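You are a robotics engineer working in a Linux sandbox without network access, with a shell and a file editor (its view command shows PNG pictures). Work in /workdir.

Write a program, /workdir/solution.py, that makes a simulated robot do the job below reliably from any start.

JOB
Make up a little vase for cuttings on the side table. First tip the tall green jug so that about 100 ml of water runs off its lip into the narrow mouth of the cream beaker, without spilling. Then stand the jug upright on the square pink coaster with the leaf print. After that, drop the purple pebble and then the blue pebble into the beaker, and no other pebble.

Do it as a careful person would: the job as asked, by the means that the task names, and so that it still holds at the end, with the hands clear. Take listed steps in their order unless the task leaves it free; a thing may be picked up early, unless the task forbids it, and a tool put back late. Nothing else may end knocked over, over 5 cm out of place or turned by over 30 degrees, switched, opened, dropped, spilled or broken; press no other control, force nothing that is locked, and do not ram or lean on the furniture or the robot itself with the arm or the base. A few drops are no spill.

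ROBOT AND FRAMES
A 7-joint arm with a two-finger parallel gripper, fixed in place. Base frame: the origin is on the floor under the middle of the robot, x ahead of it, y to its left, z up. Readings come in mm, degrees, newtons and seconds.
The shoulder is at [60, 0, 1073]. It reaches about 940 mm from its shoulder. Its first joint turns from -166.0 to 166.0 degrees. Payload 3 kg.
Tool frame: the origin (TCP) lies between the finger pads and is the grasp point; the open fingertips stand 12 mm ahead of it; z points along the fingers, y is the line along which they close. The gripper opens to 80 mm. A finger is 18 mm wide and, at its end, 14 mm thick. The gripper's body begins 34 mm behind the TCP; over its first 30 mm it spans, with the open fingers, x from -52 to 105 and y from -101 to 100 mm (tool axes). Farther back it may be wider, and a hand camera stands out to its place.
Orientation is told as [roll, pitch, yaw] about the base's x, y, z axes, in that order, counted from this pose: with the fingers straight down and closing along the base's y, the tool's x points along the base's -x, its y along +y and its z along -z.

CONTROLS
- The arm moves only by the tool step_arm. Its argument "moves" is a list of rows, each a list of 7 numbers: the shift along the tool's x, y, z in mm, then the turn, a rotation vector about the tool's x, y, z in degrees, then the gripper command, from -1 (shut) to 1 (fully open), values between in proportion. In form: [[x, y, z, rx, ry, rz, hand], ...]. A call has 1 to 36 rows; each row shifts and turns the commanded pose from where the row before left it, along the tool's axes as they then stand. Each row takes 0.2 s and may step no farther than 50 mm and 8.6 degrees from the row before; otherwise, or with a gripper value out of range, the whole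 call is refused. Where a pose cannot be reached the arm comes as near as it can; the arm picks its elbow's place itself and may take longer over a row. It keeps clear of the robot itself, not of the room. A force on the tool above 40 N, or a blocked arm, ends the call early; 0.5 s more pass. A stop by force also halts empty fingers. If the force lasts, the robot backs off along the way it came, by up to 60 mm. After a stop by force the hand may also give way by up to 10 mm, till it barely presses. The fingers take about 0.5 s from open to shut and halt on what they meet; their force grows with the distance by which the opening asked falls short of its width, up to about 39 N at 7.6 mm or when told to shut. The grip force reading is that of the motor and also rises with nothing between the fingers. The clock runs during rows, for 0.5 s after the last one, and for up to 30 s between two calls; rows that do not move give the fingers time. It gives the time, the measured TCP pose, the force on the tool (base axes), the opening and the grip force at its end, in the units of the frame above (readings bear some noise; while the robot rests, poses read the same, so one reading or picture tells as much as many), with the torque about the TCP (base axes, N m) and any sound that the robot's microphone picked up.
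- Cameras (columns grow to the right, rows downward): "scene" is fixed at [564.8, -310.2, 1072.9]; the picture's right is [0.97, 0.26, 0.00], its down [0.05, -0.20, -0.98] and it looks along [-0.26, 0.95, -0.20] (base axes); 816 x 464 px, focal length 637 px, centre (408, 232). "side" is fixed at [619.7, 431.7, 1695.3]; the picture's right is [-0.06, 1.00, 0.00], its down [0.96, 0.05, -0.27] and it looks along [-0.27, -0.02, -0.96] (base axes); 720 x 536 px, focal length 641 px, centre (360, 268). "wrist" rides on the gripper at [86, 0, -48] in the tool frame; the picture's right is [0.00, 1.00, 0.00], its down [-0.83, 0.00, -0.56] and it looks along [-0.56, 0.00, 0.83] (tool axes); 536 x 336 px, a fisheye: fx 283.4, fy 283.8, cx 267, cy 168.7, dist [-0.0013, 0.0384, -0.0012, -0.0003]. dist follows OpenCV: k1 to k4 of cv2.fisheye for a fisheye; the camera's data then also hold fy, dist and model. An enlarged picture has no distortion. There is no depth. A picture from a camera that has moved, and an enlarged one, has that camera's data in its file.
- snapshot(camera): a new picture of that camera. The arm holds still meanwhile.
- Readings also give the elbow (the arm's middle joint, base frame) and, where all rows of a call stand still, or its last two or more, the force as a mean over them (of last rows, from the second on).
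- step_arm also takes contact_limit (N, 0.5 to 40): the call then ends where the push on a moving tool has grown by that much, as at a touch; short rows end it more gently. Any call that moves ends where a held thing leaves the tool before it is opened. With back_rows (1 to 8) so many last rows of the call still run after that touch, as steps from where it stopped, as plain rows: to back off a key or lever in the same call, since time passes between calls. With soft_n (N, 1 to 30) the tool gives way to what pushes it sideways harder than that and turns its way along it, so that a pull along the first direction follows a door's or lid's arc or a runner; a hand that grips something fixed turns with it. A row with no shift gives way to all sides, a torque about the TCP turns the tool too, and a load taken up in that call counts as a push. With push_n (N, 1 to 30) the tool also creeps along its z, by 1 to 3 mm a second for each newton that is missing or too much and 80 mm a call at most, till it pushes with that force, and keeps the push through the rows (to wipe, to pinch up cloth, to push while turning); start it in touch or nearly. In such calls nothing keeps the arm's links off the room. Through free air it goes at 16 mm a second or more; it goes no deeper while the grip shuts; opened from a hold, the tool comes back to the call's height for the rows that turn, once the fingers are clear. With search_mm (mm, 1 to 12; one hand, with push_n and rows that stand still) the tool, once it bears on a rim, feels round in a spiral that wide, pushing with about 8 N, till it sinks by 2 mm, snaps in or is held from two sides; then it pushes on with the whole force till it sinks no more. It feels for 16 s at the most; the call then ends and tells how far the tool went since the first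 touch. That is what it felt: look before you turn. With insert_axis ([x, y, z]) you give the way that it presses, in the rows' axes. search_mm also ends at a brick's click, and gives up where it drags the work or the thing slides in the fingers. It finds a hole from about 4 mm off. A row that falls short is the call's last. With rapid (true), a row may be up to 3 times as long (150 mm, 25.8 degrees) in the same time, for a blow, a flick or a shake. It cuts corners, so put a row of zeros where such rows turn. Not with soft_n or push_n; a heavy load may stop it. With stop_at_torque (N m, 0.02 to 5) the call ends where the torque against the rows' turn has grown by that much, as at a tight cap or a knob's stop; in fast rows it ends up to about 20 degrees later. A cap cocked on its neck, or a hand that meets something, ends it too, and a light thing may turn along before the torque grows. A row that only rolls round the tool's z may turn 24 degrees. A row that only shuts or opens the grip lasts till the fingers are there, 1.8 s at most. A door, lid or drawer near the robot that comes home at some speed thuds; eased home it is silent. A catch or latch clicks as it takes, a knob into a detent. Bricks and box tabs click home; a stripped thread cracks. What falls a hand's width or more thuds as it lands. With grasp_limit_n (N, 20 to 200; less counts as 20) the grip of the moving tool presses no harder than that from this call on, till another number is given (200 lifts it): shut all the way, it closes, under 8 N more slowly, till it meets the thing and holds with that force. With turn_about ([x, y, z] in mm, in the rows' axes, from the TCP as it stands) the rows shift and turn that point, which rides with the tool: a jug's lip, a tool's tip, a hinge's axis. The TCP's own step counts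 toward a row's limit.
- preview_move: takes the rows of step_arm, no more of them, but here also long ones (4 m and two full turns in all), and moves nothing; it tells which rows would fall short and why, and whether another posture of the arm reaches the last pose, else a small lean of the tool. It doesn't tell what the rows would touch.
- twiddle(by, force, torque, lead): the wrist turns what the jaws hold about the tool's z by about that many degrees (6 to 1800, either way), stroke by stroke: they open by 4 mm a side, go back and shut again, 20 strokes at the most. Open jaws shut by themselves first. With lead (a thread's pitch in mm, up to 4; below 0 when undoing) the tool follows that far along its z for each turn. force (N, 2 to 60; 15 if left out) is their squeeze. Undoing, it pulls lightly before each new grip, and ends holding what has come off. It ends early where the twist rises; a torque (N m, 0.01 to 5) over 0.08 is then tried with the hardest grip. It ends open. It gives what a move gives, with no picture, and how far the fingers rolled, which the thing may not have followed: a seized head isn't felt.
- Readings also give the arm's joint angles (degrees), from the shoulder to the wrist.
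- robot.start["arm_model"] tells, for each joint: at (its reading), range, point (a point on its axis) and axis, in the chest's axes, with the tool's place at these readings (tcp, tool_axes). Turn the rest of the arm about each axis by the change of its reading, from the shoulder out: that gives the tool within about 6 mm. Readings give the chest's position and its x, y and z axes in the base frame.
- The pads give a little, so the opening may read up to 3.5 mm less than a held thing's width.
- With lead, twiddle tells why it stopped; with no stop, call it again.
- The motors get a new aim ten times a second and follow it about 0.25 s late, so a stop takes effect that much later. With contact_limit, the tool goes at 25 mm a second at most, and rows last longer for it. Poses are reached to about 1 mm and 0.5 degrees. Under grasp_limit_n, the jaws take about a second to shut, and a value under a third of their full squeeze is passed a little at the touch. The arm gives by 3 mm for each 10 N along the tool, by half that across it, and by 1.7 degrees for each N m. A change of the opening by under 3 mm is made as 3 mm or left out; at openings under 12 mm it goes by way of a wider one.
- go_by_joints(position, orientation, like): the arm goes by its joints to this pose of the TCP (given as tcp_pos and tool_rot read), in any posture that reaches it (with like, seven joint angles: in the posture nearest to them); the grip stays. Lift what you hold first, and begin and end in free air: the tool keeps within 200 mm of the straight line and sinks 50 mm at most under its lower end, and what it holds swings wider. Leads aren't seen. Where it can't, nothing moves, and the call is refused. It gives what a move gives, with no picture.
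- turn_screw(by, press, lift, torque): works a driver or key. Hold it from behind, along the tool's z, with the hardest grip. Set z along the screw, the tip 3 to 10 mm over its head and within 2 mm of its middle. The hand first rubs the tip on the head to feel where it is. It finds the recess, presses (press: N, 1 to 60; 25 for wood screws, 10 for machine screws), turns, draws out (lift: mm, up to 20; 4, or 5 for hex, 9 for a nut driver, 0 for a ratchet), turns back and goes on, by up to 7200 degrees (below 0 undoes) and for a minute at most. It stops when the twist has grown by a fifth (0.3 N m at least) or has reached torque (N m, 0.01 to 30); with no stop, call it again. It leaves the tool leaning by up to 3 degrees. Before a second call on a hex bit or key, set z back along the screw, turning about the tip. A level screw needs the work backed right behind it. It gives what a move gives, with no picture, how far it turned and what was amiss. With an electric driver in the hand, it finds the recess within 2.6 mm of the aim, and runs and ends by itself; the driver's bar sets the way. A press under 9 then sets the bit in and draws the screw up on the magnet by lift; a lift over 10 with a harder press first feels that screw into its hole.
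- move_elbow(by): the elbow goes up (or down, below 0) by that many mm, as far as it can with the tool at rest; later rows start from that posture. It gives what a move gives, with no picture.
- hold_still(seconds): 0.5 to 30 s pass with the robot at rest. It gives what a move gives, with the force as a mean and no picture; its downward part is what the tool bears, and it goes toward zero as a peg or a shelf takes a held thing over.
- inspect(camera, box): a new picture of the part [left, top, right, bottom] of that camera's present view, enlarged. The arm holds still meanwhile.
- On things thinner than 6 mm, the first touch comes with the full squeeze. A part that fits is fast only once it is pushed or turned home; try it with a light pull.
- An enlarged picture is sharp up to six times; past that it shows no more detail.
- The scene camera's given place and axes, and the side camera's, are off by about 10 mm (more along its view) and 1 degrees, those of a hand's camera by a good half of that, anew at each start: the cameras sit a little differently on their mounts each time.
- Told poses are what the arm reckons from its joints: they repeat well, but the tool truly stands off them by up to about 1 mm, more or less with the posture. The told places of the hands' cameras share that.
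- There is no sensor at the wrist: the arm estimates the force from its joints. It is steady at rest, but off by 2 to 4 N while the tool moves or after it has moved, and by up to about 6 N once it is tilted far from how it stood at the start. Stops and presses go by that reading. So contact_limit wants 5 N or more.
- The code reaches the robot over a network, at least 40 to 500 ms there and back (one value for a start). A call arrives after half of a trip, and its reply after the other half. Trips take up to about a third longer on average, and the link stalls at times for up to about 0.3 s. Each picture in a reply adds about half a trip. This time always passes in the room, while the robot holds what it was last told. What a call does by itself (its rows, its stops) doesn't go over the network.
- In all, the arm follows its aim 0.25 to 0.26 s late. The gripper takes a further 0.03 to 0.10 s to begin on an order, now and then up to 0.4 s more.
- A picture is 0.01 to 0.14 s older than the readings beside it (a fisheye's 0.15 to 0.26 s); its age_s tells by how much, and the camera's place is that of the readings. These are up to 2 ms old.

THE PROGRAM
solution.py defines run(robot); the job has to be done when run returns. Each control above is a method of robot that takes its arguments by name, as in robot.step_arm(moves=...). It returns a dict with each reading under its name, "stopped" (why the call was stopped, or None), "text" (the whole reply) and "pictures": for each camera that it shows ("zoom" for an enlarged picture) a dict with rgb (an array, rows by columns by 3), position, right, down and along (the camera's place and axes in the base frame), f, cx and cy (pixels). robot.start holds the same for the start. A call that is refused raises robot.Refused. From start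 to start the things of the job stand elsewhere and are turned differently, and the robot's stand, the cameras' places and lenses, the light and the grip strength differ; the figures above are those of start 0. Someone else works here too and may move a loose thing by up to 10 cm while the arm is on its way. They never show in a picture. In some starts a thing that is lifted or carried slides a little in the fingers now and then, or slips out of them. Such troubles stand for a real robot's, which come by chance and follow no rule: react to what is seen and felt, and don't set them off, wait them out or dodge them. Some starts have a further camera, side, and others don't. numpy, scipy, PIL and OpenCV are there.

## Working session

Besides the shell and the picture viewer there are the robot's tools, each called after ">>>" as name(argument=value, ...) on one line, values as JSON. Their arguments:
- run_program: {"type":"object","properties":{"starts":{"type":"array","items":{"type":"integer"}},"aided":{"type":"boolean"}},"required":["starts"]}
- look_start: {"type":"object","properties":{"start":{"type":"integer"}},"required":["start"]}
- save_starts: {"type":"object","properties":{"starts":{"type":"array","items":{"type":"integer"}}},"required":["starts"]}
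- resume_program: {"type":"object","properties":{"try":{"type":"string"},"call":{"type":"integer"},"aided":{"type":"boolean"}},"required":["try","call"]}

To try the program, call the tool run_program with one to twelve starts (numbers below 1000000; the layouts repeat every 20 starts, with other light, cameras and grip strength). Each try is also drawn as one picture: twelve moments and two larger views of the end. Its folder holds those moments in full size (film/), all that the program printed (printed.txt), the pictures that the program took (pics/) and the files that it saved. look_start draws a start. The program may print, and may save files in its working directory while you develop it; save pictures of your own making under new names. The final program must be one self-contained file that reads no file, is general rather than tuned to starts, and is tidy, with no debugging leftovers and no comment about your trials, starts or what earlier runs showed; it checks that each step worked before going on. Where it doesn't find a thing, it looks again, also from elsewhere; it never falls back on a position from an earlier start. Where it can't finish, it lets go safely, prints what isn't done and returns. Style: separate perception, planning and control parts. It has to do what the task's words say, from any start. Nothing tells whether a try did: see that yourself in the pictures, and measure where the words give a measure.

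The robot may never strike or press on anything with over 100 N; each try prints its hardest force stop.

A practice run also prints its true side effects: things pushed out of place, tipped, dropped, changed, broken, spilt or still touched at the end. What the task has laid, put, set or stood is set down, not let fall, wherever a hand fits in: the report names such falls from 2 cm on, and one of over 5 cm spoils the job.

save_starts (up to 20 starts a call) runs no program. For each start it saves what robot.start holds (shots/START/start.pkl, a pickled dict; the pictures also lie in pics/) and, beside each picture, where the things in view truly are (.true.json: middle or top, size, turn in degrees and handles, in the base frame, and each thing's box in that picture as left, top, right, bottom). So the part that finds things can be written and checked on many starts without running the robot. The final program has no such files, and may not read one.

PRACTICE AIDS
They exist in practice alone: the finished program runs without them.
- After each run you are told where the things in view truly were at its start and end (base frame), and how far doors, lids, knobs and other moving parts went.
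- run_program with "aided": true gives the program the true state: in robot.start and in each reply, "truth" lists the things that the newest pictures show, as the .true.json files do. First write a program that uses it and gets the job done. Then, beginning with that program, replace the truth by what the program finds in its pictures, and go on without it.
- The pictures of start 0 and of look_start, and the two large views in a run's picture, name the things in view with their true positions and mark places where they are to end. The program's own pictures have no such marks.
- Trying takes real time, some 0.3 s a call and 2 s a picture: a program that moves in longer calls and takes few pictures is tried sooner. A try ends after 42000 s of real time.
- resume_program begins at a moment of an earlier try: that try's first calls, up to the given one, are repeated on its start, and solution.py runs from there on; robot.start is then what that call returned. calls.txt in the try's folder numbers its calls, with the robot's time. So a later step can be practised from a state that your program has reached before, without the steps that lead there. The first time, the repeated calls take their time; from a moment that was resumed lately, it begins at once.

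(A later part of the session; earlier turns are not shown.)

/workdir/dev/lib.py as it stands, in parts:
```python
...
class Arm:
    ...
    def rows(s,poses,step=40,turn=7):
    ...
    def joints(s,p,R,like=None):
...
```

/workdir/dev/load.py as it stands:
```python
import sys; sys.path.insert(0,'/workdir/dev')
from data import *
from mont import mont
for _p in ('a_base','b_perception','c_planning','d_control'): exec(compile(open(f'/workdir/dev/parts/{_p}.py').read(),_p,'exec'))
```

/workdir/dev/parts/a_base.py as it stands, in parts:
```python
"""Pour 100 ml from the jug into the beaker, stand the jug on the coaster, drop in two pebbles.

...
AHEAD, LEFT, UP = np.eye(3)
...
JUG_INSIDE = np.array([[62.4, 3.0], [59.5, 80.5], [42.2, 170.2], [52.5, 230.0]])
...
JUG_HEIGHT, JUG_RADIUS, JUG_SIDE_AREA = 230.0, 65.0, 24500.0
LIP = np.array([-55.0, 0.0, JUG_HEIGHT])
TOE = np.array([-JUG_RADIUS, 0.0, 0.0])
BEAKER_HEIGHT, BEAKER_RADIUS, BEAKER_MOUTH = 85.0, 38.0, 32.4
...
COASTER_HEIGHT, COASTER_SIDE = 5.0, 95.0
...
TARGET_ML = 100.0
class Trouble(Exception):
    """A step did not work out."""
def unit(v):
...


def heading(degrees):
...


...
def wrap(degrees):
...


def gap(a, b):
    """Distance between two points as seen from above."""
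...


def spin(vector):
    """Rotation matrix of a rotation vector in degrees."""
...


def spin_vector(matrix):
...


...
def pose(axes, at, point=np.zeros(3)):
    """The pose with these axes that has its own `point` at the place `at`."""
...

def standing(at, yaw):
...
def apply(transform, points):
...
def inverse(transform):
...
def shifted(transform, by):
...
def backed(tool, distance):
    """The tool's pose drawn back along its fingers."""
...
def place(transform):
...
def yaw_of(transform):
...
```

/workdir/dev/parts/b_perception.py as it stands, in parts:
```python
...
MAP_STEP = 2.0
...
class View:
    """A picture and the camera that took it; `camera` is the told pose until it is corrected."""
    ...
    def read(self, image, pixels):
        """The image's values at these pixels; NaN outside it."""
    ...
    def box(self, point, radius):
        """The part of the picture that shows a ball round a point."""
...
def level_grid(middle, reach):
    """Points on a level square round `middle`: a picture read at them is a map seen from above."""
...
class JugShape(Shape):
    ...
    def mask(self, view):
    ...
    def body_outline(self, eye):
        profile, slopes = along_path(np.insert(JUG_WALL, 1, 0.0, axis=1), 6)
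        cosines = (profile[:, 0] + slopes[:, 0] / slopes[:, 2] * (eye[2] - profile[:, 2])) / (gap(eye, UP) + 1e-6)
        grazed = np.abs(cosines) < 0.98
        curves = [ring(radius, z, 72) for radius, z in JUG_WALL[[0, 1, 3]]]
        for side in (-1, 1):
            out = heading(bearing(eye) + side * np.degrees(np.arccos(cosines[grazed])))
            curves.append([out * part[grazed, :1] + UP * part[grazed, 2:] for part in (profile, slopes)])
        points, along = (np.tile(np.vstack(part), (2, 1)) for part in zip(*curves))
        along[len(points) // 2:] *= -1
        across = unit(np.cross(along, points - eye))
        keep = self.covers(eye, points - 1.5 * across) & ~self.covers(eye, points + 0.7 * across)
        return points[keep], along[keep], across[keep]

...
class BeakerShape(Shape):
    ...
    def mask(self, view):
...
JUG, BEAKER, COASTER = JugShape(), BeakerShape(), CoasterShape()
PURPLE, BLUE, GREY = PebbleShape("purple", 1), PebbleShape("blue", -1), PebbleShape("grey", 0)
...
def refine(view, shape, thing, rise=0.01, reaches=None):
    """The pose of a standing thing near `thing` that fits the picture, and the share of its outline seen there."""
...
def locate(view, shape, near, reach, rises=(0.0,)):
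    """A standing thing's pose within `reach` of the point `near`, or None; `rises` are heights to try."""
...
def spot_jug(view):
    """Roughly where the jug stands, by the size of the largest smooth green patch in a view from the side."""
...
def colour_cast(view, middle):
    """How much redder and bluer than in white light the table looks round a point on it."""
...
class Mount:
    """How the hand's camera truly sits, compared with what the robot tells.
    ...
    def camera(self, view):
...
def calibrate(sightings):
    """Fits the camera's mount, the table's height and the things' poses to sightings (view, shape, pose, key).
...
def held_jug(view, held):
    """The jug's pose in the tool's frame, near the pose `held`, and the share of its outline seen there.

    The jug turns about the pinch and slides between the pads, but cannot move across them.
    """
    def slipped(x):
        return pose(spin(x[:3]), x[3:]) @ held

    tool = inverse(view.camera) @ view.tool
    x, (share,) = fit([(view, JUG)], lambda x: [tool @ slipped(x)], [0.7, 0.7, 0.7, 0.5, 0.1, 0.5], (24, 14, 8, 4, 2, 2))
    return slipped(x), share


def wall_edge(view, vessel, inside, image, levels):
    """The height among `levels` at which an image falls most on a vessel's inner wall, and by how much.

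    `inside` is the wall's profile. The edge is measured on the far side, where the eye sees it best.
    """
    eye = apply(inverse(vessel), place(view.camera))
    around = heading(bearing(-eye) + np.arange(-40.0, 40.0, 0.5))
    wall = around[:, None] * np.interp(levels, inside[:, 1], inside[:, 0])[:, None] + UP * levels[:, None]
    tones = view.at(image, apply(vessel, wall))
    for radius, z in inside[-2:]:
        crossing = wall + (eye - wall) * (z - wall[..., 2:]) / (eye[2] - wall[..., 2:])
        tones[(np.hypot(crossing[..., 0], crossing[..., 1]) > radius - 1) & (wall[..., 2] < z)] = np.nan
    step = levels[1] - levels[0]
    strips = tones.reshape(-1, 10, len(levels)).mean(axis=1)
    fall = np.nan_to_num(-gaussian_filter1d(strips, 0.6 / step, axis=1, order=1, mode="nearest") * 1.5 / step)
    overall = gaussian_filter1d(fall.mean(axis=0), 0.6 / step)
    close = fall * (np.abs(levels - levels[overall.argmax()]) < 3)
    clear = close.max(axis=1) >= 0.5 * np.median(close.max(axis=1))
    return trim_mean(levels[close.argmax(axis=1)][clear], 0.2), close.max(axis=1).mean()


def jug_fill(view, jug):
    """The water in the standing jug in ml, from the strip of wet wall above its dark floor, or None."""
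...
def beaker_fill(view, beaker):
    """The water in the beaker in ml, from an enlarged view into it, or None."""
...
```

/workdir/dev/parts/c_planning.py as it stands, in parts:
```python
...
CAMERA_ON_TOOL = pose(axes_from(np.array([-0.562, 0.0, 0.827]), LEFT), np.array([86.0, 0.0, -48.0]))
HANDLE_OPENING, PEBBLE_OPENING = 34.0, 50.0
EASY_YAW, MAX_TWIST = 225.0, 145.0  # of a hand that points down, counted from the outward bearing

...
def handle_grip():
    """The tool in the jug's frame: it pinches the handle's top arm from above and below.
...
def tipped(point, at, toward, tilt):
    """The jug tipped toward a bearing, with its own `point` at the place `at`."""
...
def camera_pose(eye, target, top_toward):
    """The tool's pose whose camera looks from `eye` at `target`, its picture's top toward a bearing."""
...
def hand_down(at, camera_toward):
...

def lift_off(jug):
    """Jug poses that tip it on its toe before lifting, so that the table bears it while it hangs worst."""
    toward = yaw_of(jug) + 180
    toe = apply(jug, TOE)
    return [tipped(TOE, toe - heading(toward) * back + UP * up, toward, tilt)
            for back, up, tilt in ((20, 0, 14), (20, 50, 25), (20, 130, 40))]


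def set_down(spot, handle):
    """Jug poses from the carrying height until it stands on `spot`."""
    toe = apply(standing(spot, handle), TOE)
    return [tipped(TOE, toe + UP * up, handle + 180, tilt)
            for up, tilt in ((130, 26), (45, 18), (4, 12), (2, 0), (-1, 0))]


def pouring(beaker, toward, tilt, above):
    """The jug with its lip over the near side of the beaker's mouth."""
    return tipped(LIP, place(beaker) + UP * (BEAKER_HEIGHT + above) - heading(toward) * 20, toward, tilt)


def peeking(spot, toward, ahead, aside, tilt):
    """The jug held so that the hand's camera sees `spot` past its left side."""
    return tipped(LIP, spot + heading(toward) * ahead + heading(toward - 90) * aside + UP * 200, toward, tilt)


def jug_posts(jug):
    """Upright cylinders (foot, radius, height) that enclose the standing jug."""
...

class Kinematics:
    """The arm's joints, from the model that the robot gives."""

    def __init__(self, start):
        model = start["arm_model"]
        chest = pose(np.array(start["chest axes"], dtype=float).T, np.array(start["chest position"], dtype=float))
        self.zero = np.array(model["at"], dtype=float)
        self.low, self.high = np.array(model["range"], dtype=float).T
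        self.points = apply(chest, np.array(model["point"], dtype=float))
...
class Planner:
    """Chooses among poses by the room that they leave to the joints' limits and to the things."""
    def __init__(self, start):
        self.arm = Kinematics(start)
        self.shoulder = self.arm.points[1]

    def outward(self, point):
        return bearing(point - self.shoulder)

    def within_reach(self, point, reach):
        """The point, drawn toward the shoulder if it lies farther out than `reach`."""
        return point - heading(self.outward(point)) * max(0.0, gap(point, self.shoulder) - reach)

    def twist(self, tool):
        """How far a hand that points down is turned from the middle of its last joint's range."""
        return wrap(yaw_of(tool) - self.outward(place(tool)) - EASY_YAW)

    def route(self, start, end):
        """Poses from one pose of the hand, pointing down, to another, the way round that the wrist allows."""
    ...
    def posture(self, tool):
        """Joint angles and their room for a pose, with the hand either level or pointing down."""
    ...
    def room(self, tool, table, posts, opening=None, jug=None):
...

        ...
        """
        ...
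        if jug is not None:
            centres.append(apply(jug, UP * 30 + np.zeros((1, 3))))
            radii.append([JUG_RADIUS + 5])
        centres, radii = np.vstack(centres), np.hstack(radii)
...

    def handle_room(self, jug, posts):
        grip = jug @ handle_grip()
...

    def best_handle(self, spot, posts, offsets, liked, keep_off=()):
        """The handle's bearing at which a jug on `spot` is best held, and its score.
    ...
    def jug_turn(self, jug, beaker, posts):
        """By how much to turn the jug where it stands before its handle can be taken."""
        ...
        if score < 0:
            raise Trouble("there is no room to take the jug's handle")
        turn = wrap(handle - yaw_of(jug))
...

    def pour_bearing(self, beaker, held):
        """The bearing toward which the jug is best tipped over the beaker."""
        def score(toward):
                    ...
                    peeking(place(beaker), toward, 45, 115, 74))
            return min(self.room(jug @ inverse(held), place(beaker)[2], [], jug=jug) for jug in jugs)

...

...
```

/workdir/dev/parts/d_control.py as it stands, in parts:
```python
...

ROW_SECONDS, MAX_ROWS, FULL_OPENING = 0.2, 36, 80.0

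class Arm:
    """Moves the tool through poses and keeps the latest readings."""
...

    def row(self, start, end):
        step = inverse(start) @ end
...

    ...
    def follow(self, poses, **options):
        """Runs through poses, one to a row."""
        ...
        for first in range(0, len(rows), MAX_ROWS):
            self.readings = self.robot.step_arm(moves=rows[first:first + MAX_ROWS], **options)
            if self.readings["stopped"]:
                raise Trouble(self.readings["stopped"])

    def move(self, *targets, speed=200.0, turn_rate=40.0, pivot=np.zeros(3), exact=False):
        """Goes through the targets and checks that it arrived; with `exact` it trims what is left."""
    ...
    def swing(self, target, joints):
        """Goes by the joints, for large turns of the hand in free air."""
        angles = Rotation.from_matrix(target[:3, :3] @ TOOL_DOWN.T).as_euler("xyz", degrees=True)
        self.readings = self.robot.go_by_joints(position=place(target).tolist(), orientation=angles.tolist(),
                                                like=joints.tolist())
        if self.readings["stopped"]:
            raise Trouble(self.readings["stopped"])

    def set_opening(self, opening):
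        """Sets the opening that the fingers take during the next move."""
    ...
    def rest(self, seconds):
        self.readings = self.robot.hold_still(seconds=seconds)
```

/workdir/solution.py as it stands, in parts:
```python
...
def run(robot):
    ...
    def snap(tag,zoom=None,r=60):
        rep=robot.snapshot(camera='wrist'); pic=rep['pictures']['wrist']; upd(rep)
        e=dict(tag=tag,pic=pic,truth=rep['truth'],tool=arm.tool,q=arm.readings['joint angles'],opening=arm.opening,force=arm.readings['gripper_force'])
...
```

View /workdir/tmp/a.png

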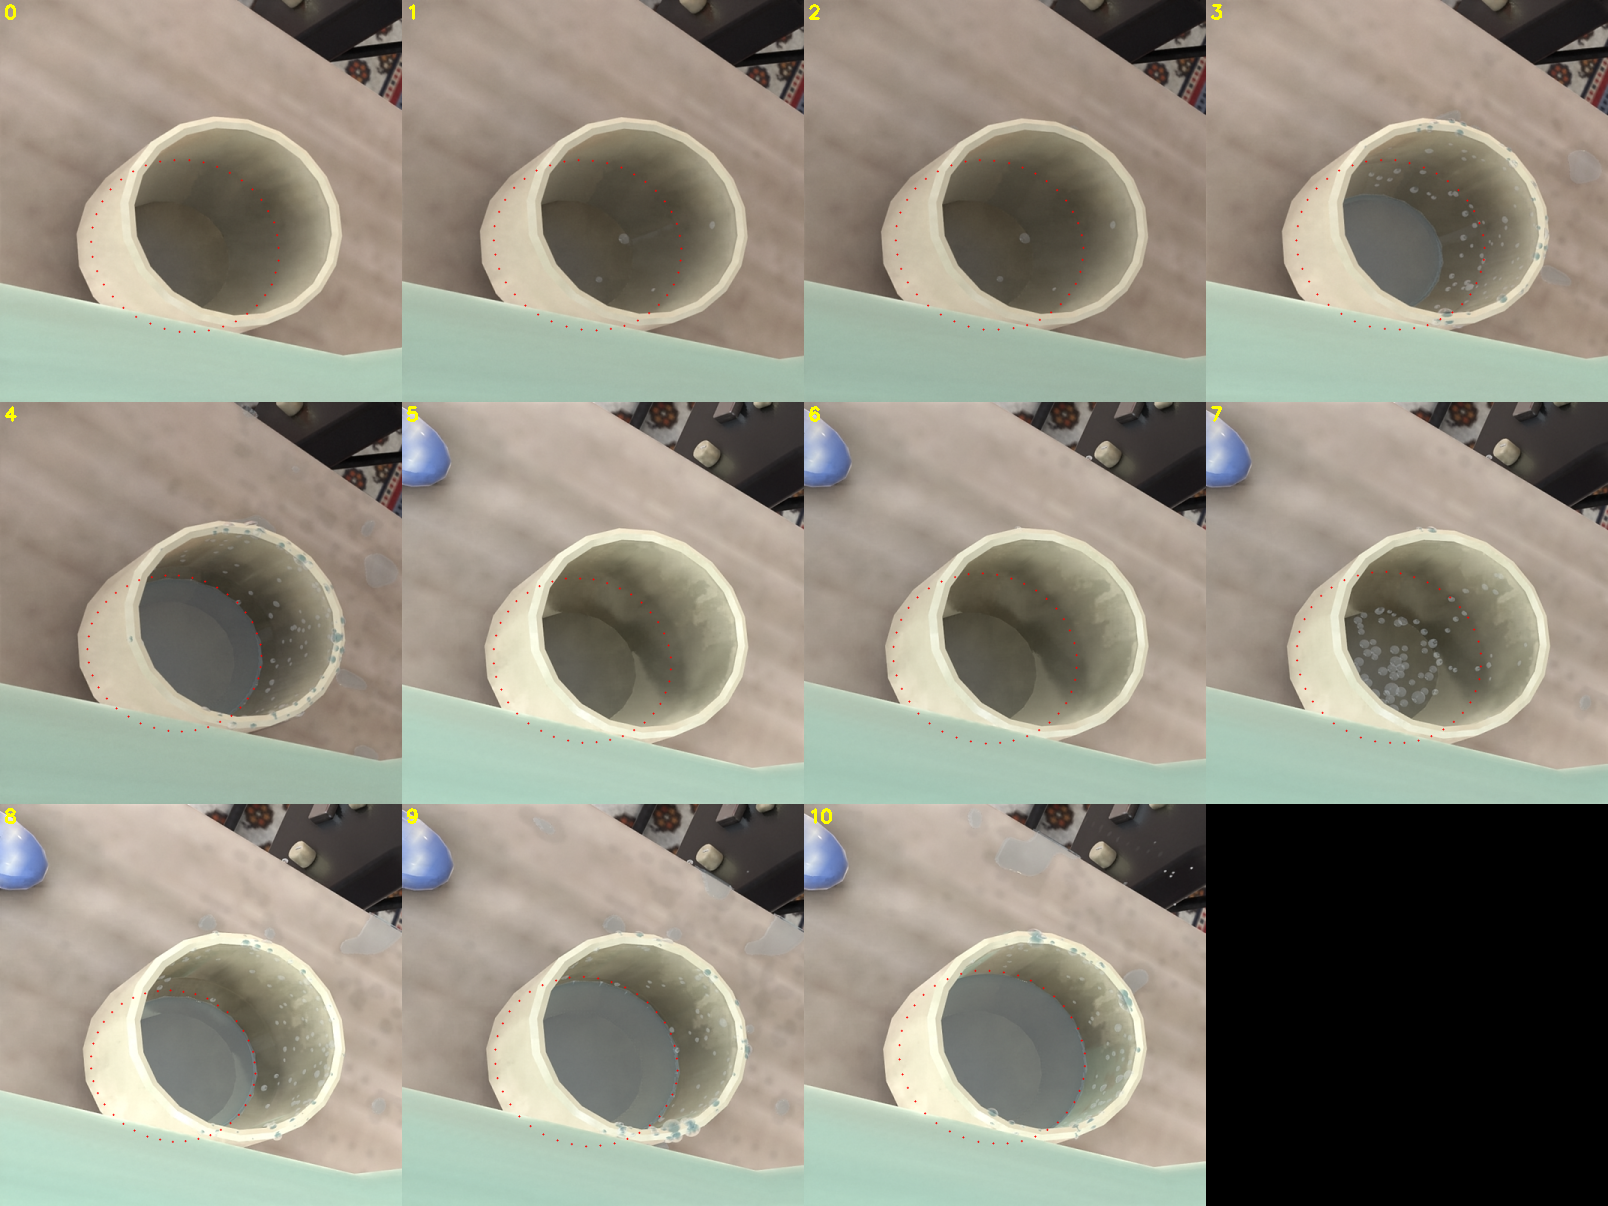

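```bash
cd /workdir; python3 - <<'E'
p='/workdir/dev/parts/c_planning.py'; s=open(p).read()
a=s.index('def lift_off(jug):'); b=s.index('def peeking(')
s=s[:a]+'''def lift_off(jug):
    """Jug poses that tip it on its toe before lifting, so that the table bears it while it hangs worst."""
    toward = yaw_of(jug) + 180
    toe = apply(jug, TOE)
    return [tipped(TOE, toe - heading(toward) * back + UP * up, toward, tilt)
            for back, up, tilt in ((20, 0, 14), (20, 50, 20), (30, 130, 30))]


def set_down(spot, handle):
    """Jug poses from the carrying height until it stands on `spot`."""
    toe = apply(standing(spot, handle), TOE)
    return [tipped(TOE, toe + UP * up, handle + 180, tilt)
            for up, tilt in ((140, 26), (105, 16), (25, 6), (6, 2), (-1, 0))]


def pouring(beaker, toward, tilt):
    """The jug with its lip over the near side of the beaker's mouth, as low as its foot allows."""
    above = 4 + 4 * max(0.0, 81 - tilt)
    return tipped(LIP, place(beaker) + UP * (BEAKER_HEIGHT + above) - heading(toward) * 20, toward, tilt)


'''+s[b:]
a=s.index('class Kinematics:')
s=s[:a]+'''def best_of(choices, rate, ceiling):
    """Of (cost, choice) pairs the choice whose rating, up to `ceiling`, most exceeds its cost; and that rating."""
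    best, best_rating, best_score = None, -np.inf, -np.inf
    for cost, choice in sorted(choices, key=lambda pair: pair[0]):
        if ceiling - cost <= best_score:
            break
        rating = min(ceiling, rate(choice))
        if rating - cost > best_score:
            best, best_rating, best_score = choice, rating, rating - cost
    return best, best_rating


class Flow:
    """The water in the jug: a pool that runs over the neck as over a weir."""
    HEADS = np.linspace(0.0, 30.0, 16)
    RATE, POWER, DEAD_HEAD = 0.6, 2.0, 0.0
    RISE_ROWS, HOLD_ROWS, BACK_ROWS = 8, 8, 4

    def __init__(self, ml):
        self.ml = ml

    @staticmethod
    def pool(tilt, heads):
        """The ml in the tipped jug when the water stands that high over the weir."""
        sin, cos = np.sin(np.radians(tilt)), np.cos(np.radians(tilt))
        weir = (JUG_INSIDE[2:] @ [-sin, cos]).max()
        z = np.arange(JUG_INSIDE[0, 1] + 0.5, JUG_INSIDE[2 if tilt > 80 else 3, 1])
        radius = np.interp(z, JUG_INSIDE[:, 1], JUG_INSIDE[:, 0])
        wet = np.clip((weir + np.asarray(heads)[..., None] - z * cos) / sin / radius, -1, 1)
        return (radius ** 2 * (np.arccos(-wet) + wet * np.sqrt(1 - wet ** 2))).sum(axis=-1) / 1000

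    def onset(self):
        """The tilt at which the water reaches the weir."""
        return brentq(lambda tilt: self.pool(tilt, 0.0) - max(self.ml, 5.0), 30, 110)

    def tilts(self, first, peak):
        """The tilts of one portion, a row each."""
        return np.r_[np.linspace(first, peak, self.RISE_ROWS + 1)[1:], np.full(self.HOLD_ROWS, peak),
                     np.linspace(peak, first - 2, self.BACK_ROWS + 1)[1:]]

    def poured(self, ml, tilts):
        """How much of `ml` runs out while the jug goes through these tilts."""
        left = ml
        for tilt in np.interp(np.arange(0, len(tilts), 0.25), np.arange(len(tilts)), tilts):
            head = np.interp(left, self.pool(tilt, self.HEADS), self.HEADS)
            left -= min(left, self.RATE * max(0.0, head - self.DEAD_HEAD) ** self.POWER * ROW_SECONDS / 4)
        return ml - left

    def portion(self, first, wanted):
        """The tilts, from `first` on, that pour the wanted ml."""
        def excess(peak):
            return self.poured(self.ml, self.tilts(first, peak)) - wanted

        return self.tilts(first, brentq(excess, first - 20, MAX_TILT, xtol=0.01) if excess(MAX_TILT) > 0 else MAX_TILT)

    def learn(self, tilts, came):
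        """Reckons the water that is left from the ml that came out in a portion."""
        came = max(came, 3.0)
        self.ml = brentq(lambda ml: self.poured(ml, tilts) - came, 0, 2000, xtol=0.1) - came


'''+s[a:]
s=s.replace("HANDLE_OPENING, PEBBLE_OPENING = 34.0, 50.0\n","HANDLE_OPENING, MOUTH_OPENING, PEBBLE_OPENING = 34.0, 40.0, 50.0\nROW_SECONDS, MAX_TILT = 0.2, 100.0\n")
s=s.replace('''        self.shoulder = self.arm.points[1]
''','''        self.shoulder = self.arm.points[1]
        self.limit = np.inf

    def bound(self, point, margin):
        """Whatever lies more than `margin` farther out than this point counts as a wall."""
        self.limit = gap(point, self.shoulder) + margin
''')
s=s.replace('''    def twist(self, tool):''','''    def clear_of_wall(self, jug):
        """The carried jug's pose, drawn back until its lip stays within bounds."""
        lip = apply(jug, LIP)
        return shifted(jug, self.within_reach(lip, self.limit) - lip)

    def twist(self, tool):''')
s=s.replace('''            centres.append(apply(jug, UP * 30 + np.zeros((1, 3))))
            radii.append([JUG_RADIUS + 5])''','''            centres.append(apply(jug, np.array([UP * 30, LIP])))
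            radii.append([JUG_RADIUS + 5, 0])''')
s=s.replace('''axis=1)]
        for foot, radius, height in posts:''','''axis=1),
                     self.limit - np.linalg.norm((centres - self.shoulder)[:, :2], axis=1)]
        for foot, radius, height in posts:''')
s=s.replace('''    def handle_room(self, jug, posts):''','''    def viewpoint(self, spot, height, twist, slant=0.0, backs=(0, 60, -60, 120, 180)):
        """A pose for looking down at a spot on the table, with the hand twisted about as asked.

        The eye stands `slant` toward its picture's top, and by one of `backs` toward the robot.
        """
        outward = self.outward(spot)

        def looking(turn, back):
            top = outward + EASY_YAW + turn
            return camera_pose(spot + UP * height + heading(top) * slant - heading(outward) * back, spot, top)

        tool, room = best_of([(0.1 * abs(turn - twist) + 0.15 * abs(back - backs[0]), looking(turn, back))
                              for turn in {float(np.clip(twist, -125, 125)), *range(-120, 121, 40)} for back in backs],
                             lambda tool: 2 * self.room(tool, spot[2], []), 50)
        if room < 0:
            raise Trouble("the camera cannot be brought over the spot")
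        return tool

    def peek_bearing(self, spot, held, ahead, aside, tilt):
        """The bearing toward which the jug is best held for a look past it at a spot."""
        def room(toward):
            jug = peeking(spot, toward, ahead, aside, tilt)
            return self.room(jug @ inverse(held), spot[2], [], jug=jug)

        return best_of([(0.2 * abs(turn - 5), self.outward(spot) + turn) for turn in range(-15, 50, 10)], room, 30)[0]

    def handle_room(self, jug, posts):''')
a=s.index('    def pour_bearing(')
s=s[:a]+'''    def pour_bearing(self, beaker, held, posts):
        """The bearing toward which the jug is best tipped over the beaker."""
        def room(toward):
            jugs = pouring(beaker, toward, 76), pouring(beaker, toward, 97), peeking(place(beaker), toward, 45, 115, 74)
            return min(self.room(jug @ inverse(held), place(beaker)[2], posts, jug=jug) for jug in jugs)

        outward = self.outward(place(beaker))
        toward, rating = best_of([(0.15 * abs(turn - 15), outward + turn) for turn in range(-5, 60, 10)], room, 40)
        if rating < -5:
            raise Trouble("the jug cannot be tipped over the beaker")
        return toward

    def pebble_grip(self, pebble, posts):
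        """The tool's pose at a pebble: across its width if there is room, else turned or leaning."""
        table, easy = place(pebble)[2], self.outward(place(pebble)) + EASY_YAW

        def gripping(turn, lean):
            axes = hand_down(UP, yaw_of(pebble) + turn)[:3, :3] @ spin(LEFT * lean)
            lowest = 12 * np.cos(np.radians(lean)) + 9 * abs(np.sin(np.radians(lean)))
            return pose(axes, place(pebble) + UP * (lowest + 2.5) - 5 * axes[:, 2] * [1, 1, 0])

        def rate(tool):
            room = min(self.room(backed(tool, back), table - 50, posts, PEBBLE_OPENING) for back in (0, 50, 100))
            return min(room, 2 * room - 12)

        tool, rating = best_of([(12 * abs(np.sin(np.radians(turn))) + 3 * abs(np.sin(np.radians(2 * turn))) + 0.3 * abs(lean)
                                 + 0.02 * abs(wrap(yaw_of(pebble) + turn - easy)), gripping(turn, lean))
                                for turn in range(0, 360, 15) for lean in (0, 16, -16, 32, -32)
                                if abs(wrap(yaw_of(pebble) + turn - easy)) < MAX_TWIST], rate, 22)
        if rating < -30:
            raise Trouble("there is no room to take the pebble")
        return tool

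    def pebble_drop(self, beaker, tool, posts):
        """The tool's pose with the fingertips just over the beaker's mouth, turned as little as need be."""
        spot = place(beaker) + UP * (BEAKER_HEIGHT + 17)
        return best_of([(0.1 * abs(twist - self.twist(tool)), hand_down(spot, self.outward(spot) + EASY_YAW + twist))
                        for twist in (self.twist(tool), *np.linspace(-MAX_TWIST, MAX_TWIST, 11))],
                       lambda drop: self.room(drop, place(beaker)[2], posts), 30)[0]

    def crossing(self, start, end, table, posts):
        """Poses from one pose of the hand, pointing down, to another, at the lowest height that is free."""
        for height in (140, 220, 290):
            first, last = (shifted(tool, UP * max(0.0, table + height - place(tool)[2])) for tool in (start, end))
            poses = [first, *self.route(first, last)]
            between = [pose(a[:3, :3] @ spin(spin_vector(a[:3, :3].T @ b[:3, :3]) * part), place(a) + (place(b) - place(a)) * part)
                       for a, b in zip(poses, poses[1:]) for part in (0.2, 0.4, 0.6, 0.8, 1.0)]
            if all(self.room(tool, table, posts, PEBBLE_OPENING) > 12 for tool in between):
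                break
        return [*poses, end]


'''
s=s.replace('''    def pour_bearing(self, beaker, held, posts):''','''    def pour_bearing(self, beaker, held):''').replace("place(beaker)[2], posts, jug=jug) for jug in jugs)","place(beaker)[2], [], jug=jug) for jug in jugs)")
open(p,'w').write(s)
p='/workdir/dev/parts/d_control.py'; s=open(p).read()
s=s.replace("ROW_SECONDS, MAX_ROWS, FULL_OPENING = 0.2, 36, 80.0","MAX_ROWS, FULL_OPENING = 36, 80.0")
s=s.replace('''    def row(self, start, end):''','''    def call(self, control, **arguments):
        try:
            return getattr(self.robot, control)(**arguments)
        except self.robot.Refused as refusal:
            raise Trouble(f"the robot refused a call: {refusal}") from refusal

    def drive(self, control, **arguments):
        self.readings = self.call(control, **arguments)
        if self.readings["stopped"]:
            raise Trouble(self.readings["stopped"])

    def row(self, start, end):''')
s=s.replace('''            self.readings = self.robot.step_arm(moves=rows[first:first + MAX_ROWS], **options)
            if self.readings["stopped"]:
                raise Trouble(self.readings["stopped"])
''','''            self.drive("step_arm", moves=rows[first:first + MAX_ROWS], **options)
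''')
s=s.replace('''        self.readings = self.robot.go_by_joints(position=place(target).tolist(), orientation=angles.tolist(),
                                                like=joints.tolist())
        if self.readings["stopped"]:
            raise Trouble(self.readings["stopped"])
''','''        self.drive("go_by_joints", position=place(target).tolist(), orientation=angles.tolist(), like=joints.tolist())
''')
s=s.replace('''        self.readings = self.robot.hold_still(seconds=seconds)
''','''        self.drive("hold_still", seconds=seconds)


class Eyes:
    """Takes pictures, and corrects those of the hand's camera by what is known of its mount and colours."""

    def __init__(self, arm):
        self.arm = arm
        self.mount, self.cast = Mount(), np.zeros(2)

    def corrected(self, picture):
        view = View(picture, self.arm.tool, self.cast)
        view.camera = self.mount.camera(view)
        return view

    def look(self):
        self.arm.rest(0.5)
        return self.corrected(self.arm.call("snapshot", camera="wrist")["pictures"]["wrist"])

    def zoom(self, view, point, radius):
        return self.corrected(self.arm.call("inspect", camera="wrist", box=view.box(point, radius))["pictures"]["zoom"])

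    def scene(self):
        return View(self.arm.call("snapshot", camera="scene")["pictures"]["scene"])
''')
open(p,'w').write(s)
E
cat > dev/parts/e_job.py <<'E'
# ---------------------------------------------------------------------------------------------
# The job
# ---------------------------------------------------------------------------------------------

FIRST_PORTION_ML, ENOUGH_ML, TOO_MUCH_ML, FULL_JUG_ML = 75.0, 91.0, 125.0, 380.0
TRAVEL_HEIGHT = 290.0


class Job:
    def __init__(self, robot):
        self.arm, self.planner = Arm(robot), Planner(robot.start)
        self.eyes = Eyes(self.arm)
        self.things, self.sightings = {}, []
        self.table = self.flow = None
        self.held = None  # the jug's pose in the tool's frame while it is held

    # Getting about and looking

    def posts(self, *left_out):
        """The obstacles on the table."""
        return [post for shape, thing in self.things.items() if shape not in (COASTER, *left_out)
                for post in (jug_posts(thing) if shape is JUG else [(beaker_post if shape is BEAKER else pebble_post)(thing)])]

    def raised(self, tool):
        return shifted(tool, UP * max(0.0, self.table + TRAVEL_HEIGHT - place(tool)[2]))

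    def travel(self, tool):
        """Brings the empty hand to a pose by way of the free air above the things."""
        start, end = self.raised(self.arm.tool), self.raised(tool)
        if abs(start[2, 1]) < 0.45 and abs(end[2, 1]) < 0.45:
            self.arm.move(start, *self.planner.route(start, end), tool)
        else:
            self.arm.move(shifted(start, UP * 90))
            self.arm.swing(shifted(end, UP * 90), self.planner.posture(shifted(end, UP * 90))[0])
            self.arm.move(tool)

    def look_down(self, spot, height, twist=None, **options):
        if twist is None:
            twist = self.planner.twist(self.arm.tool)
        self.travel(self.planner.viewpoint(np.r_[spot[:2], self.table], height, twist, **options))
        return self.eyes.look()

    def middle(self):
        return np.mean([place(thing) for thing in self.things.values()], axis=0)

    def find(self, shape, height=380.0, rises=(0.0,)):
        """Looks for a thing where it was last seen, then over the whole table from several sides."""
        near = np.r_[(place(self.things[shape]) if shape in self.things else self.middle())[:2], self.table]
        for spot, eye, twist, reach in ((near, height, None, 150), (near, 470, 110, 250), (self.middle(), 520, 0, 360),
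                                        (self.middle(), 520, -120, 360)):
            view = self.look_down(spot, eye, twist)
            thing = locate(view, shape, np.r_[spot[:2], self.table], reach, rises)
            if thing is not None:
                self.things[shape] = thing
                if gap(place(thing), spot) < 50 and eye == height or shape is not JUG:
                    return view
                view = self.look_down(place(thing), height)
                thing = locate(view, shape, place(thing), 40, rises)
                if thing is not None:
                    self.things[shape] = thing
                    return view
        raise Trouble(f"the {shape.name} is not to be seen")

    def update(self, view, shapes, reach=130):
        """Notes where these things are now, as far as the view shows them."""
        for shape in shapes:
            near, within = (place(self.things[shape]), reach) if shape in self.things else (self.middle(), 320)
            thing = locate(view, shape, np.r_[near[:2], self.table], within)
            if thing is not None:
                self.things[shape] = thing

    # Survey

    def anchor(self):
        """Roughly where the jug stands, from the scene camera or else from a look round."""
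        for picture in (View(self.arm.readings["pictures"]["scene"]), None):
            spot = spot_jug(picture or self.eyes.scene())
            if spot is not None and gap(spot, self.planner.shoulder) < 1000:
                return spot
        first = self.planner.outward(place(self.arm.tool))
        for turn in range(0, -161, -32):
            at = self.planner.shoulder + heading(first + turn) * 380 + UP * 150
            self.arm.move(*self.planner.route(self.arm.tool, hand_down(at, first + turn + 180)))
            spot = spot_jug(self.eyes.look())
            if spot is not None:
                return spot
        raise Trouble("the green jug is not to be seen")

    def sight(self, view):
        """Adds what a view shows of the jug, the beaker and the coaster to the sightings."""
        for shape in (JUG, BEAKER, COASTER):
            if shape in self.things:
                thing = locate(view, shape, place(self.things[shape]), 40, (-24, -12, 0, 12, 24))
            else:
                thing = locate(view, shape, place(self.things[JUG]), 380)
            if thing is not None:
                self.things.setdefault(shape, thing)
                self.sightings.append((view, shape, thing, shape))

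    def recalibrate(self):
        """Fits the camera's mount to all sightings; gives the poses by key and whether the sightings agree."""
        self.eyes.mount, things, shares = calibrate(self.sightings)
        self.table = place(things[JUG])[2]
        for thing in self.things.values():
            thing[2, 3] = self.table
        return things, np.mean(shares) > 0.7 and np.min(shares) > 0.3

    def survey(self):
        """Finds the things and the table's height, calibrates the hand's camera and gauges the jug's water."""
        spot = self.anchor()
        self.table = spot[2]
        self.planner.bound(spot, 200)
        self.arm.move(shifted(self.arm.tool, UP * max(0.0, self.table + 480 - place(self.arm.tool)[2])))
        self.things[JUG] = standing(spot, 0)
        for _ in range(3):
            view = self.find(JUG, 540, range(-90, 91, 10))
            self.things = {JUG: locate(view, JUG, place(self.things[JUG]), 20, (-5, 0, 5))}
            self.table, self.sightings = place(self.things[JUG])[2], []
            self.eyes.cast = self.eyes.cast + colour_cast(view, place(self.things[JUG]))
            self.sight(view)
            if COASTER in self.things:
                self.planner.bound(place(self.things[COASTER]), 60)
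            overviews = []
            for twist, slant in ((-120, 0), (-45, 220), (25, 0), (110, 0)):
                overviews.append(self.look_down(self.middle(), 460, twist, slant=slant))
                self.sight(overviews[-1])
            self.sight(self.look_down(place(self.things[JUG]), 390))
            things, agreed = self.recalibrate()
            if agreed and len(things) == 3:
                break
        else:
            raise Trouble("the jug, the beaker and the coaster are not all to be seen")
        self.things = things
        self.planner.bound(max((place(thing) for thing in things.values()), key=lambda at: gap(at, self.planner.shoulder)), 60)
        for view in overviews:
            view.camera = self.eyes.mount.camera(view)
            self.update(view, [shape for shape in (PURPLE, BLUE, GREY) if shape not in self.things])
        self.flow = Flow(self.gauge_jug())

    def gauge_jug(self):
        """The ml in the jug; a high guess, which makes the first portions small, if they cannot be seen."""
        jug, twist = self.things[JUG], self.planner.twist(self.arm.tool)
        for turn in (twist, twist - 80, twist - 160):
            view = self.look_down(place(jug), 390, turn, slant=90, backs=(0,))
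            far_wall = place(jug) + unit((place(jug) - place(view.camera)) * [1, 1, 0]) * 50 + UP * 15
            ml = jug_fill(self.eyes.zoom(view, far_wall, 55), jug)
            if ml is not None:
                return ml
        return FULL_JUG_ML

    # The jug

    def jug_in_place(self, sightings=None):
        """Checks in a new picture that the standing jug is where it was."""
        view, jug = self.eyes.look(), self.things[JUG]
        seen, share = refine(view, JUG, jug, rise=2.0, reaches=(10, 6, 3, 3))
        if share < 0.45 or np.linalg.norm(place(seen) - place(jug)) > 7:
            raise Trouble("the jug is not where it was")
        if sightings is not None:
            sightings.append((view, seen))

    def turn_jug(self, turn):
        """Spreads the fingers in the jug's mouth and turns it where it stands."""
        arm, foot = self.arm, place(self.things[JUG])
        first = self.planner.outward(foot) + EASY_YAW - turn / 2
        arm.set_opening(MOUTH_OPENING)
        try:
            self.travel(hand_down(foot + UP * (JUG_HEIGHT + 50), first))
            self.jug_in_place()
            arm.move(hand_down(foot + UP * (JUG_HEIGHT + 18), first), speed=80)
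            self.jug_in_place()
            arm.move(hand_down(foot + UP * (JUG_HEIGHT - 8), first), speed=60)
            arm.grip(FULL_OPENING, 5)
            if not 58 < arm.opening < 76:
                raise Trouble("the fingers missed the jug's mouth")
            arm.move(*(hand_down(place(arm.tool), first + turn * part) for part in (0.5, 1.0)), turn_rate=35)
        finally:
            arm.grip(MOUTH_OPENING)
            arm.move(self.raised(arm.tool), speed=120)

    def grip_handle(self, view):
        """Closes in on the handle step by step, and pinches it; `view` shows the jug from above."""
        arm, seen = self.arm, [(view, self.things[JUG])]
        grip = self.things[JUG] @ handle_grip()
        arm.set_opening(HANDLE_OPENING)
        self.travel(shifted(backed(grip, 75), UP * 15))
        self.jug_in_place(seen)
        for back in (48, 24):
            arm.move(backed(grip, back), speed=70)
            self.jug_in_place(seen)
        if abs(place(self.things[JUG])[2] - self.table) < 2.5:
            key = len(self.sightings)
            self.sightings += [(view, JUG, jug, key) for view, jug in seen]
            self.things[JUG] = self.recalibrate()[0][key]
        arm.move(self.things[JUG] @ handle_grip(), speed=50, exact=True)
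        self.jug_in_place()
        self.held = inverse(arm.tool) @ self.things[JUG]
        arm.grip(0, 6)
        self.check_hold()

    def check_hold(self):
        """Checks that the jug is in the hand and notes how it sits there; gives the view."""
        view = self.eyes.look()
        held, share = held_jug(view, self.held)
        if not 8 < self.arm.opening < 19 or share < 0.4:
            raise Trouble("the jug is not safely in the hand")
        self.held = held
        return view

    def carry(self, *jugs, speed=100.0, turn_rate=20.0, pivot=TOE):
        self.arm.move(*(jug @ inverse(self.held) for jug in jugs), speed=speed, turn_rate=turn_rate, pivot=apply(self.held, pivot))

    def let_go(self):
        self.arm.grip(HANDLE_OPENING)
        self.held, tool = None, self.arm.tool
        self.arm.move(backed(tool, 30), shifted(backed(tool, 75), UP * 15), speed=80)

    def take_jug(self, rises=(0.0,)):
        """Turns the jug's handle within reach if need be, takes it and lifts the jug."""
        last = None
        for _ in range(6):
            view = self.find(JUG, 400, rises)
            self.update(view, (BEAKER,))
            turn = self.planner.jug_turn(self.things[JUG], self.things[BEAKER], self.posts(JUG))
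            try:
                if turn:
                    self.turn_jug(turn)
                    continue
                self.grip_handle(view)
                on_toe, *lifted = lift_off(self.things[JUG])
                self.carry(on_toe, speed=50, turn_rate=15)
                self.check_hold()
            except Trouble as trouble:
                last = trouble
                if self.held is not None and self.arm.opening > 8:
                    self.carry(self.things[JUG], speed=50, turn_rate=15)
                if abs(self.arm.tool[2, 1]) > 0.45:
                    self.let_go()
                continue
            self.carry(*map(self.planner.clear_of_wall, lifted), speed=90)
            self.check_hold()
            return
        raise Trouble(f"the jug could not be taken: {last}")

    def carry_tilt(self):
        return min(74.0, self.flow.onset() - 7)

    def peek(self, shape, ahead, aside, toward=None):
        """Looks past the carried jug for a thing, from farther off if it is not there; gives the view."""
        spot, tilt = place(self.things[shape]), self.carry_tilt()
        for forward, right in ((0, 0), (-70, 90), (-70, -40), (-150, 60), (0, 160)):
            bearing_now = toward if toward is not None else self.planner.peek_bearing(spot, self.held, ahead, aside, tilt)
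            jug = self.planner.clear_of_wall(peeking(spot, bearing_now, ahead + forward, aside + right, tilt))
            if self.planner.room(jug @ inverse(self.held), self.table, [], jug=jug) < -5:
                continue
            self.carry(jug)
            view = self.check_hold()
            thing = locate(view, shape, spot, 150)
            if thing is not None:
                self.things[shape] = thing
                return view
        raise Trouble(f"the {shape.name} is not to be seen")

    def gauge_beaker(self):
        """Looks into the beaker past the jug; gives the ml in it and the bearing for pouring."""
        for _ in range(4):
            before = self.things[BEAKER]
            toward = self.planner.pour_bearing(before, self.held)
            view = self.peek(BEAKER, 45, 120, toward)
            beaker = self.things[BEAKER]
            if gap(place(beaker), place(before)) < 15:
                ml = beaker_fill(self.eyes.zoom(view, place(beaker) + UP * 70, 62), beaker)
                if ml is not None:
                    return ml, toward
        raise Trouble("the water in the beaker is not to be seen")

    def pour_portion(self, wanted, toward):
        """Tips the jug once over the beaker; gives the tilts that it went through."""
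        beaker, safe, first = self.things[BEAKER], self.carry_tilt(), self.flow.onset() - 2.5
        ready = pouring(beaker, toward, safe)
        self.carry(shifted(ready, UP * 75), ready, speed=90, pivot=LIP)
        self.check_hold()
        self.carry(pouring(beaker, toward, first), speed=30, turn_rate=7, pivot=LIP)
        try:
            self.check_hold()
            tilts = self.flow.portion(first, wanted)
            self.arm.follow([pouring(beaker, toward, tilt) @ inverse(self.held) for tilt in tilts])
            self.check_hold()
        finally:
            self.carry(ready, shifted(ready, UP * 75), speed=80, turn_rate=12, pivot=LIP)
        return np.r_[first, tilts]

    def pour(self):
        """Pours in portions, and measures the beaker's water after each."""
        ml, toward = self.gauge_beaker()
        for _ in range(7):
            if ml >= ENOUGH_ML:
                break
            tilts = self.pour_portion((FIRST_PORTION_ML if ml < 10 else TARGET_ML) - ml, toward)
            before, (ml, toward) = ml, self.gauge_beaker()
            self.flow.learn(tilts, ml - before)
        print(f"The beaker holds about {ml:.0f} ml.")
        if not ENOUGH_ML <= ml <= TOO_MUCH_ML:
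            raise Trouble(f"the beaker holds {ml:.0f} ml")

    def put_jug(self, spot):
        """Stands the carried jug on a spot and lets go of it."""
        wanted_later = [place(self.things[shape]) for shape in (PURPLE, BLUE, BEAKER) if shape in self.things]
        handle, _ = self.planner.best_handle(spot, self.posts(JUG), range(150, 245, 15), 190, wanted_later)
        poses = [self.planner.clear_of_wall(jug) for jug in set_down(spot, handle)]
        self.carry(poses[0])
        self.check_hold()
        self.carry(*poses[1:3], speed=70, turn_rate=12)
        self.check_hold()
        self.carry(*poses[3:], speed=30, turn_rate=8)
        self.things[JUG] = standing(spot, handle)
        self.let_go()

    def stand_jug(self):
        """Stands the jug on the coaster, and checks that it is upright and covers it."""
        for _ in range(3):
            if self.held is None:
                self.take_jug(rises=(0.0, COASTER_HEIGHT))
            self.peek(COASTER, -60, 200)
            coaster = place(self.things[COASTER])
            self.planner.limit = max(self.planner.limit, gap(coaster, self.planner.shoulder) + 60)
            self.put_jug(coaster + UP * COASTER_HEIGHT)
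            view = self.look_down(coaster, 520, 110, backs=(170, 230, 290))
            jug, share = refine(view, JUG, self.things[JUG], reaches=(10, 6, 3))
            uncovered = np.nansum(view.at(COASTER.mask(view), level_grid(coaster, 180)) > 0.9) * MAP_STEP ** 2
            self.stand_dbg = share, gap(place(jug), coaster), uncovered
            if share > 0.5 and gap(place(jug), coaster) < 15 and uncovered < 800:
                self.things[JUG] = jug
                return
            self.update(view, (COASTER,))
        raise Trouble("the jug does not stand on the coaster")

    # The pebbles

    def take_pebble(self, shape):
        """Picks a pebble up."""
        arm = self.arm
        arm.set_opening(PEBBLE_OPENING)
        view = self.find(shape)
        self.update(view, [other for other in (BEAKER, PURPLE, BLUE, GREY) if other in self.things and other is not shape])
        pebble = self.things[shape]
        grip = self.planner.pebble_grip(pebble, self.posts(shape))
        self.travel(backed(grip, 90))
        seen = locate(self.eyes.look(), shape, place(pebble), 20)
        if seen is None or gap(place(seen), place(pebble)) > 10:
            arm.move(backed(grip, 120))
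            raise Trouble(f"the {shape.name} is not where it was")
        grip = shifted(grip, place(seen) - place(pebble))
        try:
            arm.move(backed(grip, 20), speed=90)
            arm.move(grip, speed=50, exact=True)
            arm.grip(0, 5)
        finally:
            arm.move(backed(grip, 45), speed=90)
        self.check_pebble(shape)

    def check_pebble(self, shape):
        if not 15 < self.arm.opening < 40:
            raise Trouble(f"the {shape.name} is not in the hand")

    def release_pebble(self, shape):
        """Carries the pebble over the beaker's mouth and lets it fall."""
        arm, posts = self.arm, self.posts(shape, BEAKER)
        for _ in range(4):
            beaker = self.things[BEAKER]
            drop = self.planner.pebble_drop(beaker, arm.tool, posts)
            arm.move(*self.planner.crossing(arm.tool, shifted(drop, UP * 38), self.table, posts), speed=120)
            self.update(self.eyes.look(), (BEAKER,))
            if gap(place(self.things[BEAKER]), place(beaker)) > 12:
                continue
            arm.move(shifted(drop, place(self.things[BEAKER]) - place(beaker)), speed=60)
            below = locate(self.eyes.look(), BEAKER, place(self.things[BEAKER]), 30)
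            self.check_pebble(shape)
            if below is not None and gap(place(below), place(arm.tool)) < 6:
                arm.grip(arm.opening + 10)
                return
        raise Trouble("the hand is not over the beaker")

    def put_pebble_back(self, shape):
        """Lays a pebble that is still in the hand where it came from."""
        if self.arm.command < -0.9 and self.arm.opening > 15:
            posts = self.posts(shape)
            grip = self.planner.pebble_grip(self.things[shape], posts)
            self.arm.move(*self.planner.crossing(self.arm.tool, backed(grip, 45), self.table, posts), backed(grip, 3), speed=90)
            self.arm.grip(PEBBLE_OPENING)
            self.arm.move(backed(grip, 45))

    def drop_pebble(self, shape):
        """Drops a pebble into the beaker, and checks that it does not lie on the table."""
        last = None
        for _ in range(5):
            try:
                self.take_pebble(shape)
                self.release_pebble(shape)
            except Trouble as trouble:
                last = trouble
                self.put_pebble_back(shape)
                continue
            beaker = place(self.things[BEAKER])
            view = self.look_down(beaker, 420)
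            stray = locate(view, shape, beaker, 300)
            if stray is None:
                del self.things[shape]
                return
            self.things[shape], last = stray, "it fell beside the beaker"
        raise Trouble(last)

    def withdraw(self):
        """Sets the jug down if it is still held, and takes the hand clear of the things."""
        if self.held is not None:
            if self.arm.opening > 3:
                self.put_jug(place(self.things[JUG]))
            else:
                self.arm.grip(HANDLE_OPENING)
        if self.table is not None:
            self.arm.move(self.raised(self.arm.tool))


def run(robot):
    job = Job(robot)
    steps = [("find the things", job.survey),
             ("take the jug", job.take_jug),
             ("pour about 100 ml into the beaker", job.pour),
             ("stand the jug on the coaster", job.stand_jug),
             ("drop the purple pebble into the beaker", lambda: job.drop_pebble(PURPLE)),
             ("drop the blue pebble into the beaker", lambda: job.drop_pebble(BLUE))]
    try:
        while steps:
            steps[0][1]()
            steps.pop(0)
        print("The job is done.")
    except Trouble as trouble:
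        print(f"Stopped, because {trouble}. Not done: {'; '.join(name for name, _ in steps)}.")
    try:
        job.withdraw()
    except Trouble as trouble:
        print(f"The hand could not withdraw: {trouble}.")
E
cat > dev/parts/z_dev.py <<'E'


# ---- DEV HOOKS (not in the final program)
import pickle, sys, time, traceback
LOG=[]; NOTES=[]
def _who():
    f=sys._getframe(2); names=[]
    while f is not None:
        if f.f_code.co_name not in ('call','look','zoom','scene','look_down','<lambda>','run','_run','w','<genexpr>','<listcomp>') and 'solution' in f.f_code.co_filename+str(f.f_globals.get('__name__')) or f.f_globals is globals() and f.f_code.co_name not in ('call','look','zoom','scene','look_down','<lambda>','run','_run','w'): names.append(f.f_code.co_name)
        f=f.f_back
    return '/'.join(names[::-1])
_call=Arm.call
def _logged(self,control,**a):
    r=_call(self,control,**a)
    if control in ('snapshot','inspect'):
        LOG.append(dict(tag=_who()+('/zoom' if control=='inspect' else ''),pic=list(r['pictures'].values())[0],cam=a['camera'],truth=r.get('truth'),tool=self.tool,t=self.readings['time_s'],
                        opening=self.opening,force=self.readings['gripper_force'],q=self.readings['joint angles'],held=JOB.held,mount=vars(JOB.eyes.mount),cast=JOB.eyes.cast,things={k.name:v.copy() for k,v in JOB.things.items()}))
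    elif r['stopped']: print('STOP',_who(),r['time_s'],r['stopped'][:90])
    return r
Arm.call=_logged
_tinit=Trouble.__init__
def _t(self,*a): _tinit(self,*a); print('trouble@',_who(),round(JOB.arm.readings['time_s']),str(a[0])[:70])
Trouble.__init__=_t
_jinit=Job.__init__
def _j(self,robot):
    global JOB; JOB=self; _jinit(self,robot)
Job.__init__=_j
def note(**k): NOTES.append(dict(k,t=JOB.arm.readings['time_s'],n=len(LOG)))
def wrapm(cls,name,after):
    f=getattr(cls,name)
    def w(self,*a,**k):
        r=f(self,*a,**k); after(self,r,*a); return r
    setattr(cls,name,w)
wrapm(Job,'gauge_jug',lambda s,r:(note(kind='fill',ml=r,dbg=jug_fill.dbg),print('fill',round(r),np.round(jug_fill.dbg,2),'z',round(s.table,1),[k.name[:2] for k in s.things])))
wrapm(Job,'gauge_beaker',lambda s,r:(note(kind='level',ml=r[0],dbg=beaker_fill.dbg),print('lvl',round(r[0]),np.round(beaker_fill.dbg,2),end='; ')))
wrapm(Job,'pour_portion',lambda s,r,w,t:(note(kind='portion',tilts=r,wanted=w,ml=s.flow.ml),print('pour',round(s.flow.ml),round(w),round(r[0],1),round(r.max(),1),end='; ')))
wrapm(Job,'stand_jug',lambda s,r:print('stand',np.round(s.stand_dbg,2)))
_run=run
def run(robot):
    try: _run(robot)
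    except Exception: print(traceback.format_exc()[-900:])
    finally: pickle.dump((LOG,NOTES),open('dev.pkl','wb')); print('t',JOB.arm.readings['time_s'],'F',max(e['force'] for e in LOG))
E
cat > dev/build.sh <<'E'
#!/bin/bash
# build.sh [extra dev files...]  (no args: final program)
cd /workdir/dev/parts; cat a_base.py b_perception.py c_planning.py d_control.py e_job.py > /workdir/solution.py
for f in "$@"; do cat "/workdir/dev/$f" >> /workdir/solution.py; done
python3 -m py_compile /workdir/solution.py && wc -l /workdir/solution.py
E
chmod +x dev/build.sh
cat > dev/dry.py <<'E'
def _dry(self):
    ml,toward=self.gauge_beaker(); ready=pouring(self.things[BEAKER],toward,74)
    self.carry(shifted(ready, UP * 75), ready, speed=90, pivot=LIP); self.check_hold(); self.eyes.scene(); self.carry(shifted(ready, UP * 75), speed=80, pivot=LIP)
Job.pour=_dry
E
dev/build.sh parts/z_dev.py dry.py; cat > tmp/t.py <<'E'
exec(open('/workdir/dev/load.py').read())
for ml in (150,200,250,300,380):
    f=Flow(ml); o=f.onset(); t=f.portion(o-2.5,75); print(ml,round(o,1),t.max().round(1),round(f.poured(ml,t)),f.portion(o-2.5,100).max().round(1))
f=Flow(170); print([round(f.poured(v,np.r_[np.arange(80,91,.8),np.full(17,91.),89,86,83,80])) for v in (150,170,190)])
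E
python3 tmp/t.py
```

```text
1529 /workdir/solution.py
150 88.7 95.7 75 97.5
200 86.4 93.1 75 94.7
250 84.3 90.8 75 92.3
300 82.3 88.7 75 90.1
380 79.6 85.5 75 86.8
[19, 33, 49]
```

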